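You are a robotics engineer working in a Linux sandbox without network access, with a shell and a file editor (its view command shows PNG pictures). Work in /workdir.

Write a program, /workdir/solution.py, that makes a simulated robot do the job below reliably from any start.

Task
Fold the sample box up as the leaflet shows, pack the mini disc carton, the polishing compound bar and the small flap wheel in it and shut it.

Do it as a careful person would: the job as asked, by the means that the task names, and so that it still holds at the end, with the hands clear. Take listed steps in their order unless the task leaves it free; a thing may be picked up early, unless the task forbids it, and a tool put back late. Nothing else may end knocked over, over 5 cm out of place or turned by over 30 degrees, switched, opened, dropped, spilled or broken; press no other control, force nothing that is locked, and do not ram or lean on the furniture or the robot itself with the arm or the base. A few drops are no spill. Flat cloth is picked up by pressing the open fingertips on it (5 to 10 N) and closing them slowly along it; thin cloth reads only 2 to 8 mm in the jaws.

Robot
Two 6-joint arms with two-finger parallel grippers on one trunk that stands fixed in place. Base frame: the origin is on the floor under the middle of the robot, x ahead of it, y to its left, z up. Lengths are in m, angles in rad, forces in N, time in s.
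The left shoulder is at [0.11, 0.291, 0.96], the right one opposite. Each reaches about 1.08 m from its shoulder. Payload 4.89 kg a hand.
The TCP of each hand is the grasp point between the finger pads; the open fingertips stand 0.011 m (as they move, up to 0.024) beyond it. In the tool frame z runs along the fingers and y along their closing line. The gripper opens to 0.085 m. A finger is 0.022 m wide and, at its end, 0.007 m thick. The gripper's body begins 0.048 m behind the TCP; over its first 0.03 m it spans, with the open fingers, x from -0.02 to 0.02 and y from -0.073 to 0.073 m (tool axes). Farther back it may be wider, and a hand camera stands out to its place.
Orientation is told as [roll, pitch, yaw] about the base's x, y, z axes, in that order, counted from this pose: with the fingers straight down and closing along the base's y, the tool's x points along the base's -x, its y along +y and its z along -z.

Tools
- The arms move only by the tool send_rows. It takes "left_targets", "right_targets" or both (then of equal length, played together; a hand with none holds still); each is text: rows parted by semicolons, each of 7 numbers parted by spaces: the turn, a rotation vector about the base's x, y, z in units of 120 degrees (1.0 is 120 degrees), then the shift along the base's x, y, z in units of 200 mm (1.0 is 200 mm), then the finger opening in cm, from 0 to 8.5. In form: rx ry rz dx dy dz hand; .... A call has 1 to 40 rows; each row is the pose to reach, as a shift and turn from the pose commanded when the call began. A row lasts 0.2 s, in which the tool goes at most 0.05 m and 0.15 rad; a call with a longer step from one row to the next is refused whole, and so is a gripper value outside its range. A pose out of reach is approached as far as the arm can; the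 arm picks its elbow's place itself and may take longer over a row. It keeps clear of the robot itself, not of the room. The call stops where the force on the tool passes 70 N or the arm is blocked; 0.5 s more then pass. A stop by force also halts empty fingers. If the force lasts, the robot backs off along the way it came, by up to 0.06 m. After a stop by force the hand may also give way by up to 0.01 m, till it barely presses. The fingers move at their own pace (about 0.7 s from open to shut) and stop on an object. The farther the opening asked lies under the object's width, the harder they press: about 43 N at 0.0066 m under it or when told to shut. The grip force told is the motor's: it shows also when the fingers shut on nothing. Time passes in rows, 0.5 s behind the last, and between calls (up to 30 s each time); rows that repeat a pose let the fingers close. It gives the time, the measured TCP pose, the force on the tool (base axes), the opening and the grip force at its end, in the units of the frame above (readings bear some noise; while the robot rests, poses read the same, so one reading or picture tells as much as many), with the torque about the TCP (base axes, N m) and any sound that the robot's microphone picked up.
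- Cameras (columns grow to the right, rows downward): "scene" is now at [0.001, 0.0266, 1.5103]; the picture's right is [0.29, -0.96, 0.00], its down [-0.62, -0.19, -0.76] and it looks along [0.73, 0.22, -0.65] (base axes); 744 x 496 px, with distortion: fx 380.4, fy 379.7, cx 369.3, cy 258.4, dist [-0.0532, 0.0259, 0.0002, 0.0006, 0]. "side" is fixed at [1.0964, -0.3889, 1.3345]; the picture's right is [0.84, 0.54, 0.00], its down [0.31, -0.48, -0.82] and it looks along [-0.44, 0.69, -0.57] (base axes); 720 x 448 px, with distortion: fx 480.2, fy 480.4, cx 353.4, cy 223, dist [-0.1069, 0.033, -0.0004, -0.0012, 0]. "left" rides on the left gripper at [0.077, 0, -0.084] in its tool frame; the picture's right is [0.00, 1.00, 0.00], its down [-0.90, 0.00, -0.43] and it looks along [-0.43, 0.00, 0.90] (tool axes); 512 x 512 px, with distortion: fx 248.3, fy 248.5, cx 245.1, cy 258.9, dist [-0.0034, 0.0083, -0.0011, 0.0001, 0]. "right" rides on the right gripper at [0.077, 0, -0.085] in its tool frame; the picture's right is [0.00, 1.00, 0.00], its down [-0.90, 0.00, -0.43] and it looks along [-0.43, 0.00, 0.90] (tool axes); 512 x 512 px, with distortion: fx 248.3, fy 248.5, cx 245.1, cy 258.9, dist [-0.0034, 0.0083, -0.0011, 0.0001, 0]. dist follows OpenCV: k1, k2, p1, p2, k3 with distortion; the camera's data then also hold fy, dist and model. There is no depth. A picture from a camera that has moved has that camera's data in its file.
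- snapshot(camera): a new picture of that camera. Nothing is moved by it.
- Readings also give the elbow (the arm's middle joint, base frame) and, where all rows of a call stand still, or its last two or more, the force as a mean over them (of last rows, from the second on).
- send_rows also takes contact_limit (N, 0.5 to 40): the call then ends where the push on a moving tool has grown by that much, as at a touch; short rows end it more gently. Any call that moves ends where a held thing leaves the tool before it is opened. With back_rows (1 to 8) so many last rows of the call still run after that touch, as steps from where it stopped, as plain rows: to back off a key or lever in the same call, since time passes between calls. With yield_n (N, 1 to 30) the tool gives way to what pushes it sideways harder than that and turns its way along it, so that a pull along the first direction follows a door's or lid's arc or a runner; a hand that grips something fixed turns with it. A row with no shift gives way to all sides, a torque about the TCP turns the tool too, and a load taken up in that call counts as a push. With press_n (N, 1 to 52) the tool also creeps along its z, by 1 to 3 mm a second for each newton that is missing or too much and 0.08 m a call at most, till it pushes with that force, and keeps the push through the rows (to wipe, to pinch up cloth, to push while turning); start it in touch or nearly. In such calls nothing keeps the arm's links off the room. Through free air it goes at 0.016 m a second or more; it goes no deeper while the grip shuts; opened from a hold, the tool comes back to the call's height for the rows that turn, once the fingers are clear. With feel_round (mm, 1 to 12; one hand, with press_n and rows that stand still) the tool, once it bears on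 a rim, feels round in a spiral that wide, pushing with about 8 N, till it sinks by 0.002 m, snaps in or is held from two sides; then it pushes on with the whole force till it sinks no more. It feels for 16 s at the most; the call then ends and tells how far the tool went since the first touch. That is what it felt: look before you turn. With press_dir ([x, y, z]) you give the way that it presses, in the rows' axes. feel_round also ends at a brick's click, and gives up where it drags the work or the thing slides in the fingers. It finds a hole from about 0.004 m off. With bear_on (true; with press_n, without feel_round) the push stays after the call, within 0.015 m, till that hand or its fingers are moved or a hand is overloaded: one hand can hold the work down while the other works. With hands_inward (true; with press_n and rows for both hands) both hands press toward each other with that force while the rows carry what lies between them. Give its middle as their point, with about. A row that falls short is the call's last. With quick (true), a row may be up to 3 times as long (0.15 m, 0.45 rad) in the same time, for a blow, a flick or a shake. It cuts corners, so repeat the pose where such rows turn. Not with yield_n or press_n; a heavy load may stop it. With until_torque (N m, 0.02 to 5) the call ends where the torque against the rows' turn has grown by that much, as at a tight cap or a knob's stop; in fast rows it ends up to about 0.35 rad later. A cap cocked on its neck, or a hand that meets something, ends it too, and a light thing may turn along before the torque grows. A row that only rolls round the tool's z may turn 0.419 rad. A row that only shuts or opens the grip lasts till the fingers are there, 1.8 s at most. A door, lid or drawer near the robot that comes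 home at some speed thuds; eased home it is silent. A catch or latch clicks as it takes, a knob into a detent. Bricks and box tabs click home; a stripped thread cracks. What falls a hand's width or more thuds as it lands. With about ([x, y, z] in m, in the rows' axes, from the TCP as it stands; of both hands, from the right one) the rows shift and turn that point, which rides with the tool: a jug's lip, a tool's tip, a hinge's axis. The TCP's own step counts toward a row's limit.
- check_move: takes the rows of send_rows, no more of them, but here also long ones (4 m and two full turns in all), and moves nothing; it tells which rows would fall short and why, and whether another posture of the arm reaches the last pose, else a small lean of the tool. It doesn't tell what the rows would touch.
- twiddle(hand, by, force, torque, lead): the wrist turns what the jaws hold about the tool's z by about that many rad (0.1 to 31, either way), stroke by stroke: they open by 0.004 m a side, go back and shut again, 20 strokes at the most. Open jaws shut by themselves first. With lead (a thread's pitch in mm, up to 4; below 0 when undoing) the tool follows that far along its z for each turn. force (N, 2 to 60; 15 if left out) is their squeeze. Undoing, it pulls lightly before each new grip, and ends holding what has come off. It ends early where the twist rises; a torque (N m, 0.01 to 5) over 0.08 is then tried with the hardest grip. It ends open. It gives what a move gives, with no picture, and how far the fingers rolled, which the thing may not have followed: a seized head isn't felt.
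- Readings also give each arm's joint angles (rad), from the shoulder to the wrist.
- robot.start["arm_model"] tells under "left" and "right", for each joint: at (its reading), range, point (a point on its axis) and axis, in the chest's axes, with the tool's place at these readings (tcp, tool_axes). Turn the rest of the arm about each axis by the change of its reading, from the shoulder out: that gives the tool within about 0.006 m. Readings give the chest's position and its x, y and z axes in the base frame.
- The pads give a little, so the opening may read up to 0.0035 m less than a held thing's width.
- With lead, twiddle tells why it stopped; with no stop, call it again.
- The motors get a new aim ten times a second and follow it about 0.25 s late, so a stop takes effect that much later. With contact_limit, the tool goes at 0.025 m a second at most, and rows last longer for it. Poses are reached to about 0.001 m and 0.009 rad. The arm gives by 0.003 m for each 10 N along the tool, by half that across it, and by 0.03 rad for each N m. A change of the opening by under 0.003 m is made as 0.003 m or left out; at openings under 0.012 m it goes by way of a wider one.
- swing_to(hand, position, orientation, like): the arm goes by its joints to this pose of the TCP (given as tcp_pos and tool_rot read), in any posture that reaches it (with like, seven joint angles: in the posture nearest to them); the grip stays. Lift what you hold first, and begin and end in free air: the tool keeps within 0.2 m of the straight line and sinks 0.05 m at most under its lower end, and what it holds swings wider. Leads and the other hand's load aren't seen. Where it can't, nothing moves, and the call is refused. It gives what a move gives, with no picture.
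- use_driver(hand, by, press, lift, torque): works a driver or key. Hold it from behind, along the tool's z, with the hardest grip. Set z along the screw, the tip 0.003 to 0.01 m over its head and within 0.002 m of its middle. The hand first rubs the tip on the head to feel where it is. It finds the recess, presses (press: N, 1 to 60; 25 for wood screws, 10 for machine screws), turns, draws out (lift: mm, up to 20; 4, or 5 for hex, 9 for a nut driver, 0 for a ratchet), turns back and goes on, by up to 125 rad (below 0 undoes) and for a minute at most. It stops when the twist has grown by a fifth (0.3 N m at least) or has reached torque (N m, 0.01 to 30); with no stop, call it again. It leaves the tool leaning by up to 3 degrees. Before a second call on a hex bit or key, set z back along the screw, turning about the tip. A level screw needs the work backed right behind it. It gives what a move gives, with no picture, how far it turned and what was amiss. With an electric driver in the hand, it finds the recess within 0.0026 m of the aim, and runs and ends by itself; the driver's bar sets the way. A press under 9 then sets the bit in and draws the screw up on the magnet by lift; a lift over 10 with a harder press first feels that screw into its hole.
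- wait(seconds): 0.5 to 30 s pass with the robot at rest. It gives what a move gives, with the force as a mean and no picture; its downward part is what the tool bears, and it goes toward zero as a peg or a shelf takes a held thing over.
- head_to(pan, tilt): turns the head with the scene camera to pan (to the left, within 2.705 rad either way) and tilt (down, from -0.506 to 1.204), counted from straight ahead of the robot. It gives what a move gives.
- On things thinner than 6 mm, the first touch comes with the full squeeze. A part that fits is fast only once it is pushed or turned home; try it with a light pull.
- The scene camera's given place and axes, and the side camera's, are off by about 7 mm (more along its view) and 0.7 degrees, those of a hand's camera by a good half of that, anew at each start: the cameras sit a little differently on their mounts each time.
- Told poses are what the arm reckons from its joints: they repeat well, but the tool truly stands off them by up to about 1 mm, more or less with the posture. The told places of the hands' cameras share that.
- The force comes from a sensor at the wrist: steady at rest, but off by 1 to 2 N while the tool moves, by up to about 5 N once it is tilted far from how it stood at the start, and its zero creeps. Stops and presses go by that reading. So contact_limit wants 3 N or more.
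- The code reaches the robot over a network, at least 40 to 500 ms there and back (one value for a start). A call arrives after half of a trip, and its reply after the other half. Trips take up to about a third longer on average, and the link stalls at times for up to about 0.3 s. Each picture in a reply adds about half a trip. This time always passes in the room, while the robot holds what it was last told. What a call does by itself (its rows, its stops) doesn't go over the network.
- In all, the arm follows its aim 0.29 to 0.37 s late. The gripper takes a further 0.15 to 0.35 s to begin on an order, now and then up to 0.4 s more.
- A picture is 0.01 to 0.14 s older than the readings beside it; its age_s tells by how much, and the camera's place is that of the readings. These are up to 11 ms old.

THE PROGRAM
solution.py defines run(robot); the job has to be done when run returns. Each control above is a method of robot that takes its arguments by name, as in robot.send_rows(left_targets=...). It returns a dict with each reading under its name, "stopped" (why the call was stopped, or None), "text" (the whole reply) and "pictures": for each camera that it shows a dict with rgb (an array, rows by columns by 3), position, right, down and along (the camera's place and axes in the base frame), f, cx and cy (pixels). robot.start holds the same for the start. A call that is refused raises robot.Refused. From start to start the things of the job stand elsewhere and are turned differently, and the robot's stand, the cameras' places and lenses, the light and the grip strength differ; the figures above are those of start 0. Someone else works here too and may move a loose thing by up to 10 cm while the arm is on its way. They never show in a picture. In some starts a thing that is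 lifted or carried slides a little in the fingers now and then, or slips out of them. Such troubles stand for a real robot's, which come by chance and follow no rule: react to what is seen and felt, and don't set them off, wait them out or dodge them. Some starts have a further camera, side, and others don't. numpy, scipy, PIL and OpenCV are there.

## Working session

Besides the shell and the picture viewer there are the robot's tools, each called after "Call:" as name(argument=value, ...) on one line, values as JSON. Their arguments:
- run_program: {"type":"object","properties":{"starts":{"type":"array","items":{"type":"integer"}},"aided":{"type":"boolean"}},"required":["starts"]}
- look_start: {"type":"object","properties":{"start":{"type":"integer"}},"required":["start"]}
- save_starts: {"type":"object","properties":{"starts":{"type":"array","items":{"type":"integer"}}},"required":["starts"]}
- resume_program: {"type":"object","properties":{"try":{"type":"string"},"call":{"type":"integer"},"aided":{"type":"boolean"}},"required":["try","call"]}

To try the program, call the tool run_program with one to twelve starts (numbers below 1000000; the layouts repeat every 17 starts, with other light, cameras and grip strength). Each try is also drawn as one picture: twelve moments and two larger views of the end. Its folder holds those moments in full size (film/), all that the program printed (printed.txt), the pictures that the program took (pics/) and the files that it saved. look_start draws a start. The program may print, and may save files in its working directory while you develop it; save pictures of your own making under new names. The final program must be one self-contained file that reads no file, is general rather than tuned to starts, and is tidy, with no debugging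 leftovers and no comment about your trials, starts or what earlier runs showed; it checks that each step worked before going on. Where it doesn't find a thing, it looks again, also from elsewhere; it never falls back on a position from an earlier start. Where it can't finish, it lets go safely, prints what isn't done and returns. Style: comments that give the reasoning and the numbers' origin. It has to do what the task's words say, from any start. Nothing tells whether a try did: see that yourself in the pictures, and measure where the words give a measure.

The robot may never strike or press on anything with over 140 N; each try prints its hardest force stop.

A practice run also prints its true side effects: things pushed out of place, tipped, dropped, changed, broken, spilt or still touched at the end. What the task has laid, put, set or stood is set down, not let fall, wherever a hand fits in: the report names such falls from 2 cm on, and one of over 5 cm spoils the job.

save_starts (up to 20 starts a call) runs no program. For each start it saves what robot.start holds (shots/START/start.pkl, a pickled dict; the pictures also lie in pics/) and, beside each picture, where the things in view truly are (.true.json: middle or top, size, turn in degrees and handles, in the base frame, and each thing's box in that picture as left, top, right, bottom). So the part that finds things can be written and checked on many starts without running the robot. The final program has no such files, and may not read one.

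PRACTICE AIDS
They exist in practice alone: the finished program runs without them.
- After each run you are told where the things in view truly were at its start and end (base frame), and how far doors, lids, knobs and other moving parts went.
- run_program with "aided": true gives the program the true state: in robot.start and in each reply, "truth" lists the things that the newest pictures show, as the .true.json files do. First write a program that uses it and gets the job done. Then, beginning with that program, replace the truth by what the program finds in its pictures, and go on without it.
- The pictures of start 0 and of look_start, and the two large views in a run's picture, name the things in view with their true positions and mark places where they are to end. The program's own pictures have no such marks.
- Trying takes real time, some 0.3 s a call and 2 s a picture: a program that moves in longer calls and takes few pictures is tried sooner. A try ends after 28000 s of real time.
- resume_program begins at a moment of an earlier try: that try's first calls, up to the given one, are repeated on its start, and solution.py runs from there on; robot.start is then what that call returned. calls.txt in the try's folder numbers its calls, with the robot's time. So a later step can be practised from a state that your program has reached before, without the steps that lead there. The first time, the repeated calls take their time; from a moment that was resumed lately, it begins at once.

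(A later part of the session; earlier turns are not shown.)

View /workdir/v/odd085.png

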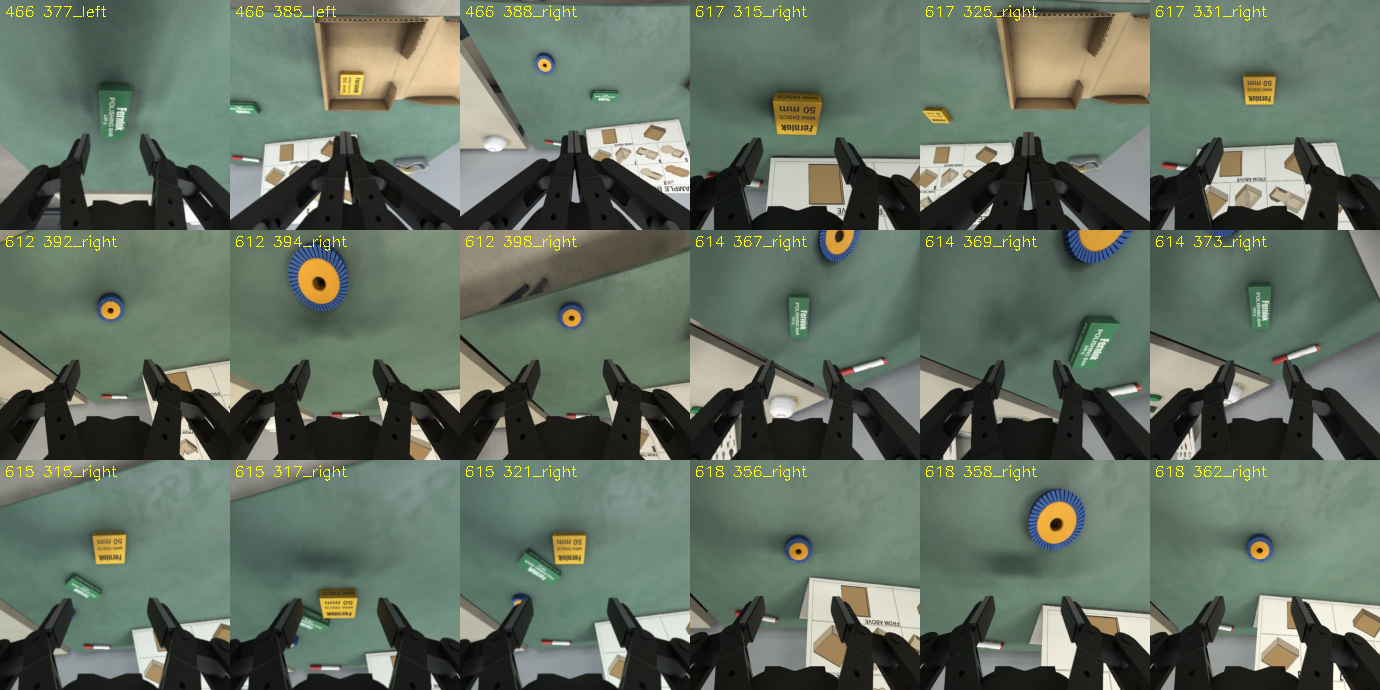

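```bash
cd /workdir && for d in runs/*_start*; do if [ -f $d/solution.py ] && ! grep -q "truth" $d/solution.py; then echo "${d:5} | $(tail -2 $d/printed.txt | head -1 | cut -c1-80)"; fi; done | grep -v "is folded, packed and shut" ; echo ---; for d in runs/*_start*; do if [ -f $d/solution.py ] && ! grep -q "truth" $d/solution.py; then echo ${d:5:3}; fi; done | uniq -c
```

```text
003_start3 |  right t 15.0 p [0.8, -0.1004, 0.8999] err [ 0.  -0.4 -0.1] aerr 0.008 F [0.3, -
005_start13 | wait [0.3, 0.1, 0.1] [0.731, -0.069, 0.741] yaw -3.0 tilt 0 ls=1 T 74.1
006_start13 | 60 [-0.4  0.4  0.2] [-0.6, -0.1, -0.2] 0.0851 [0.732,  
007_start13 | 60 [ 1.   0.7 -0.3] [-0.4, -0.3, -0.2] 0.0851 [0.735,  
008_start13 | wait [-0.1 -0.3 -0.1] [ 0.6 -0.3  0.2] [0.733, ls=23
009_start13 | wait [ 0.1 -0.2  0.4] [-0.2 -0.   0.6] [0.733, lbe=-20 lfe=-20 ls=83
010_start13 | [0.6001, 0.1006, 0.9802]
011_start13 | #45 ear e [-0.1  0.1  0.1] F [0.4 0.9 0.3] [0.712, -0.013]  -4.0 tilt 0 lbe=150 
012_start13 |                                                                       ~~~~~~^^^^
013_start13 | #18 y+30 e [ 0.4 -0.6  1. ] F [-0.2 -1.8  2.6] [0.764, -0.005]  -3.0 tilt 0  
014_start13 | #84 lift r=104.0 z0=3.3 e [-0.2  0.2  0. ] F [ 0.5 -1.2  0.4] [0.652, 0.121]  10
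015_start13 | #37 lift r0=53.2 r=48.1 z0=-5.2 F0=[-10.4  -2.7   4.9] e [ 1.  -0.4  0.2] F [-8.
016_start13 | #67 rest e [ 0.2 -0.5 -0.5] F [ 0.9 -0.2  0.3] [0.655, 0.119]  11.0 tilt 0 lfe=9
017_start13 | #76 lift r=105.6 z0=3.1 F0=[-0.7 -8.4  3.3] [  -0. -156.   83.] e [0. 0. 0.] F [
018_start13 | #36 lift r=40.5 z0=-0.2 F0=[-0.2 18.2  1.3] e [ 0.4 -0.2  4.5] F [-2.3 13.4 11.6
019_start13 | 0.0
020_start13 | 0.072
021_start13 | STOPPED stopped in row 3 (right hand): the held thing left the tool; the command
022_start13 | #16 rest e [0. 0. 0.] F [ 0.3 -0.6 -0.8] [0.696, 0.112]  -1.0 tilt 0 lbe=-42 lfe
023_start13 | #86 dwell e [0.1 1.  1.8] F [ 1.1 -0.5  3.4] [0.704, 0.116]  -1.0 tilt 0 fw=90 i
024_start13 | 0.0221
025_start13 | #90 dwell e [0.6 0.8 1.7] F [ 0.1 -0.1  4.9] [0.696, 0.114]  -2.0 tilt 0 fw=85 i
026_start13 | #16 (-71, 43) e [ 0.3 -0.4 -0.5] F [ 0.7 -0.2  1.2] [0.696, 0.114]  -2.0 tilt 0 
027_start13 | #16 (-71, 43) e [ 0.5 -0.4  0.6] F [ 0.5 -0.1  1.1] [0.696, 0.114]  -2.0 lfe=88 
028_start13 | #16 (-71, 43) e [ 0.6  1.6 14.3] F [-2.  -1.8 27.3] [0.696, 0.114]  -2.0 fw=101 
029_start13 | #17 (-58, 38) e [0.8 0.4 5.5] F [ 0.7  0.6 11.1] [0.696, 0.114]  -2.0 fw=91 iw=2
030_start13 | #9 (-82, 6) e [-1.  12.4  5.7] F [ 2.6 34.4 18.7] [0.696, 0.108]  -2.0 fw=89 iw=
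031_start13 | head pan, tilt: [-0.319, 0.789]
032_start13 | #25 (-83, 10) e [-0.2  3.7 -1.9] F [ 1.9 12.4  0.1] [0.696, 0.114]  -2.0 fw=90 i
033_start13 | #14 [ -0. -57.   1.][] e [ 1.6 -4.6  3.4] F [-0.3 -1.   4.2] [0.696, 0.111]  -3.
034_start13 | #17 (-86, 10)[] e [-0.6  7.   0.9] F [ 2.7 18.4 -1.7] [0.696, 0.109]  -3.0 fw=90
035_start13 | #8 off e [0. 0. 0.] F [-0.4 -0.3  0.3] [0.696, 0.11]  -3.0 fw=90 iw=85 lfe=90 ls
036_start13 | #40 over e [-0.3  0.9  1.2] F [1.6 0.2 3. ] [0.694, 0.112, 0.742]  -4.0 lf=147 
037_start13 | #40 over e [0.7 0.2 0.7] F [1.5 0.4 2.9] [0.693, 0.112, 0.742]  -4.0 lf=163 
038_start13 | 150 215 [ 1.501e+02  2.150e+02 -1.000e-01] [0.2, 0.0, 1.8]
039_start13 | #51 over e [-0.2  0.9  0.3] F [1.2 0.2 2.8] [0.681, 0.113, 0.742]  -1.0 lf=164 r
040_start13 | #12 over e [-1.  -0.   0.8] F [-4.4 -1.8  5.8] [0.672, 0.109, 0.742]  -5.0 llw=1
041_start13 | #26 80 e [-0.2  0.2 -0.1] F [ 0.6 -0.8 -0.1] [0.669, 0.11, 0.742]  -5.0 lbe=90 l
042_start13 | #26 80 e [ 0.1 -0.6  0.1] F [ 2.  -0.6 -0.9] [0.669, 0.096]  -5.0 lbe=90 llw=96 
043_start13 | #26 80 e [ 0.2  1.  -0.2] F [ 1.8 -0.7 -0.8] [0.669, 0.108]  -5.0 bw=7 lbe=90 ll
044_start13 | #30 80 e [-0.7  1.2 -0.1] F [ 1.3 -2.3  1.5] [0.669, 0.111, 0.742]  -5.0 bw=87 l
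045_start13 | #65 end e [ 0.3  0.4 -0.4] F [0.3 0.  0.7] [0.669, 0.073]  -4.0 bw=46 llw=96 lid
046_start13 | #24 end e [-0.2  0.4 -0.1] F [ 0.2 -0.3  0.8] [0.669, 0.064]  -4.0 bw=24 lid=50 
047_start13 | #24 end e [ 0.1  0.1 -0.3] F [ 0.1 -0.3  0.5] [0.669, 0.085]  -4.0 bw=50 lid=44 
048_start13 | #26 end e [-0.1  0.3 -0.2] F [ 0.4 -0.3  0.7] [0.671, 0.112]  -3.0 bw=88 lid=94 
064_start106 | Stopped: the polishing compound bar could not be packed.
064_start111 | Stopped: the flat box was not found.
064_start112 | Stopped: the lid does not stay shut.
080_start404 | Stopped: the flat box was not found.
080_start406 |                                   ~~~~~~~~~^^^^^^^^
---
      1 003
      1 005
      1 006
      1 007
      1 008
      1 009
      1 010
      1 011
      1 012
      1 013
      1 014
      1 015
      1 016
      1 017
      1 018
      1 019
      1 020
      1 021
      1 022
      1 023
      1 024
      1 025
      1 026
      1 027
      1 028
      1 029
      1 030
      1 031
      1 032
      1 033
      1 034
      1 035
      1 036
      1 037
      1 038
      1 039
      1 040
      1 041
      1 042
      1 043
      1 044
      1 045
      1 046
      1 047
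      1 048
     12 064
     12 080
     12 082
     12 084
     12 085
```

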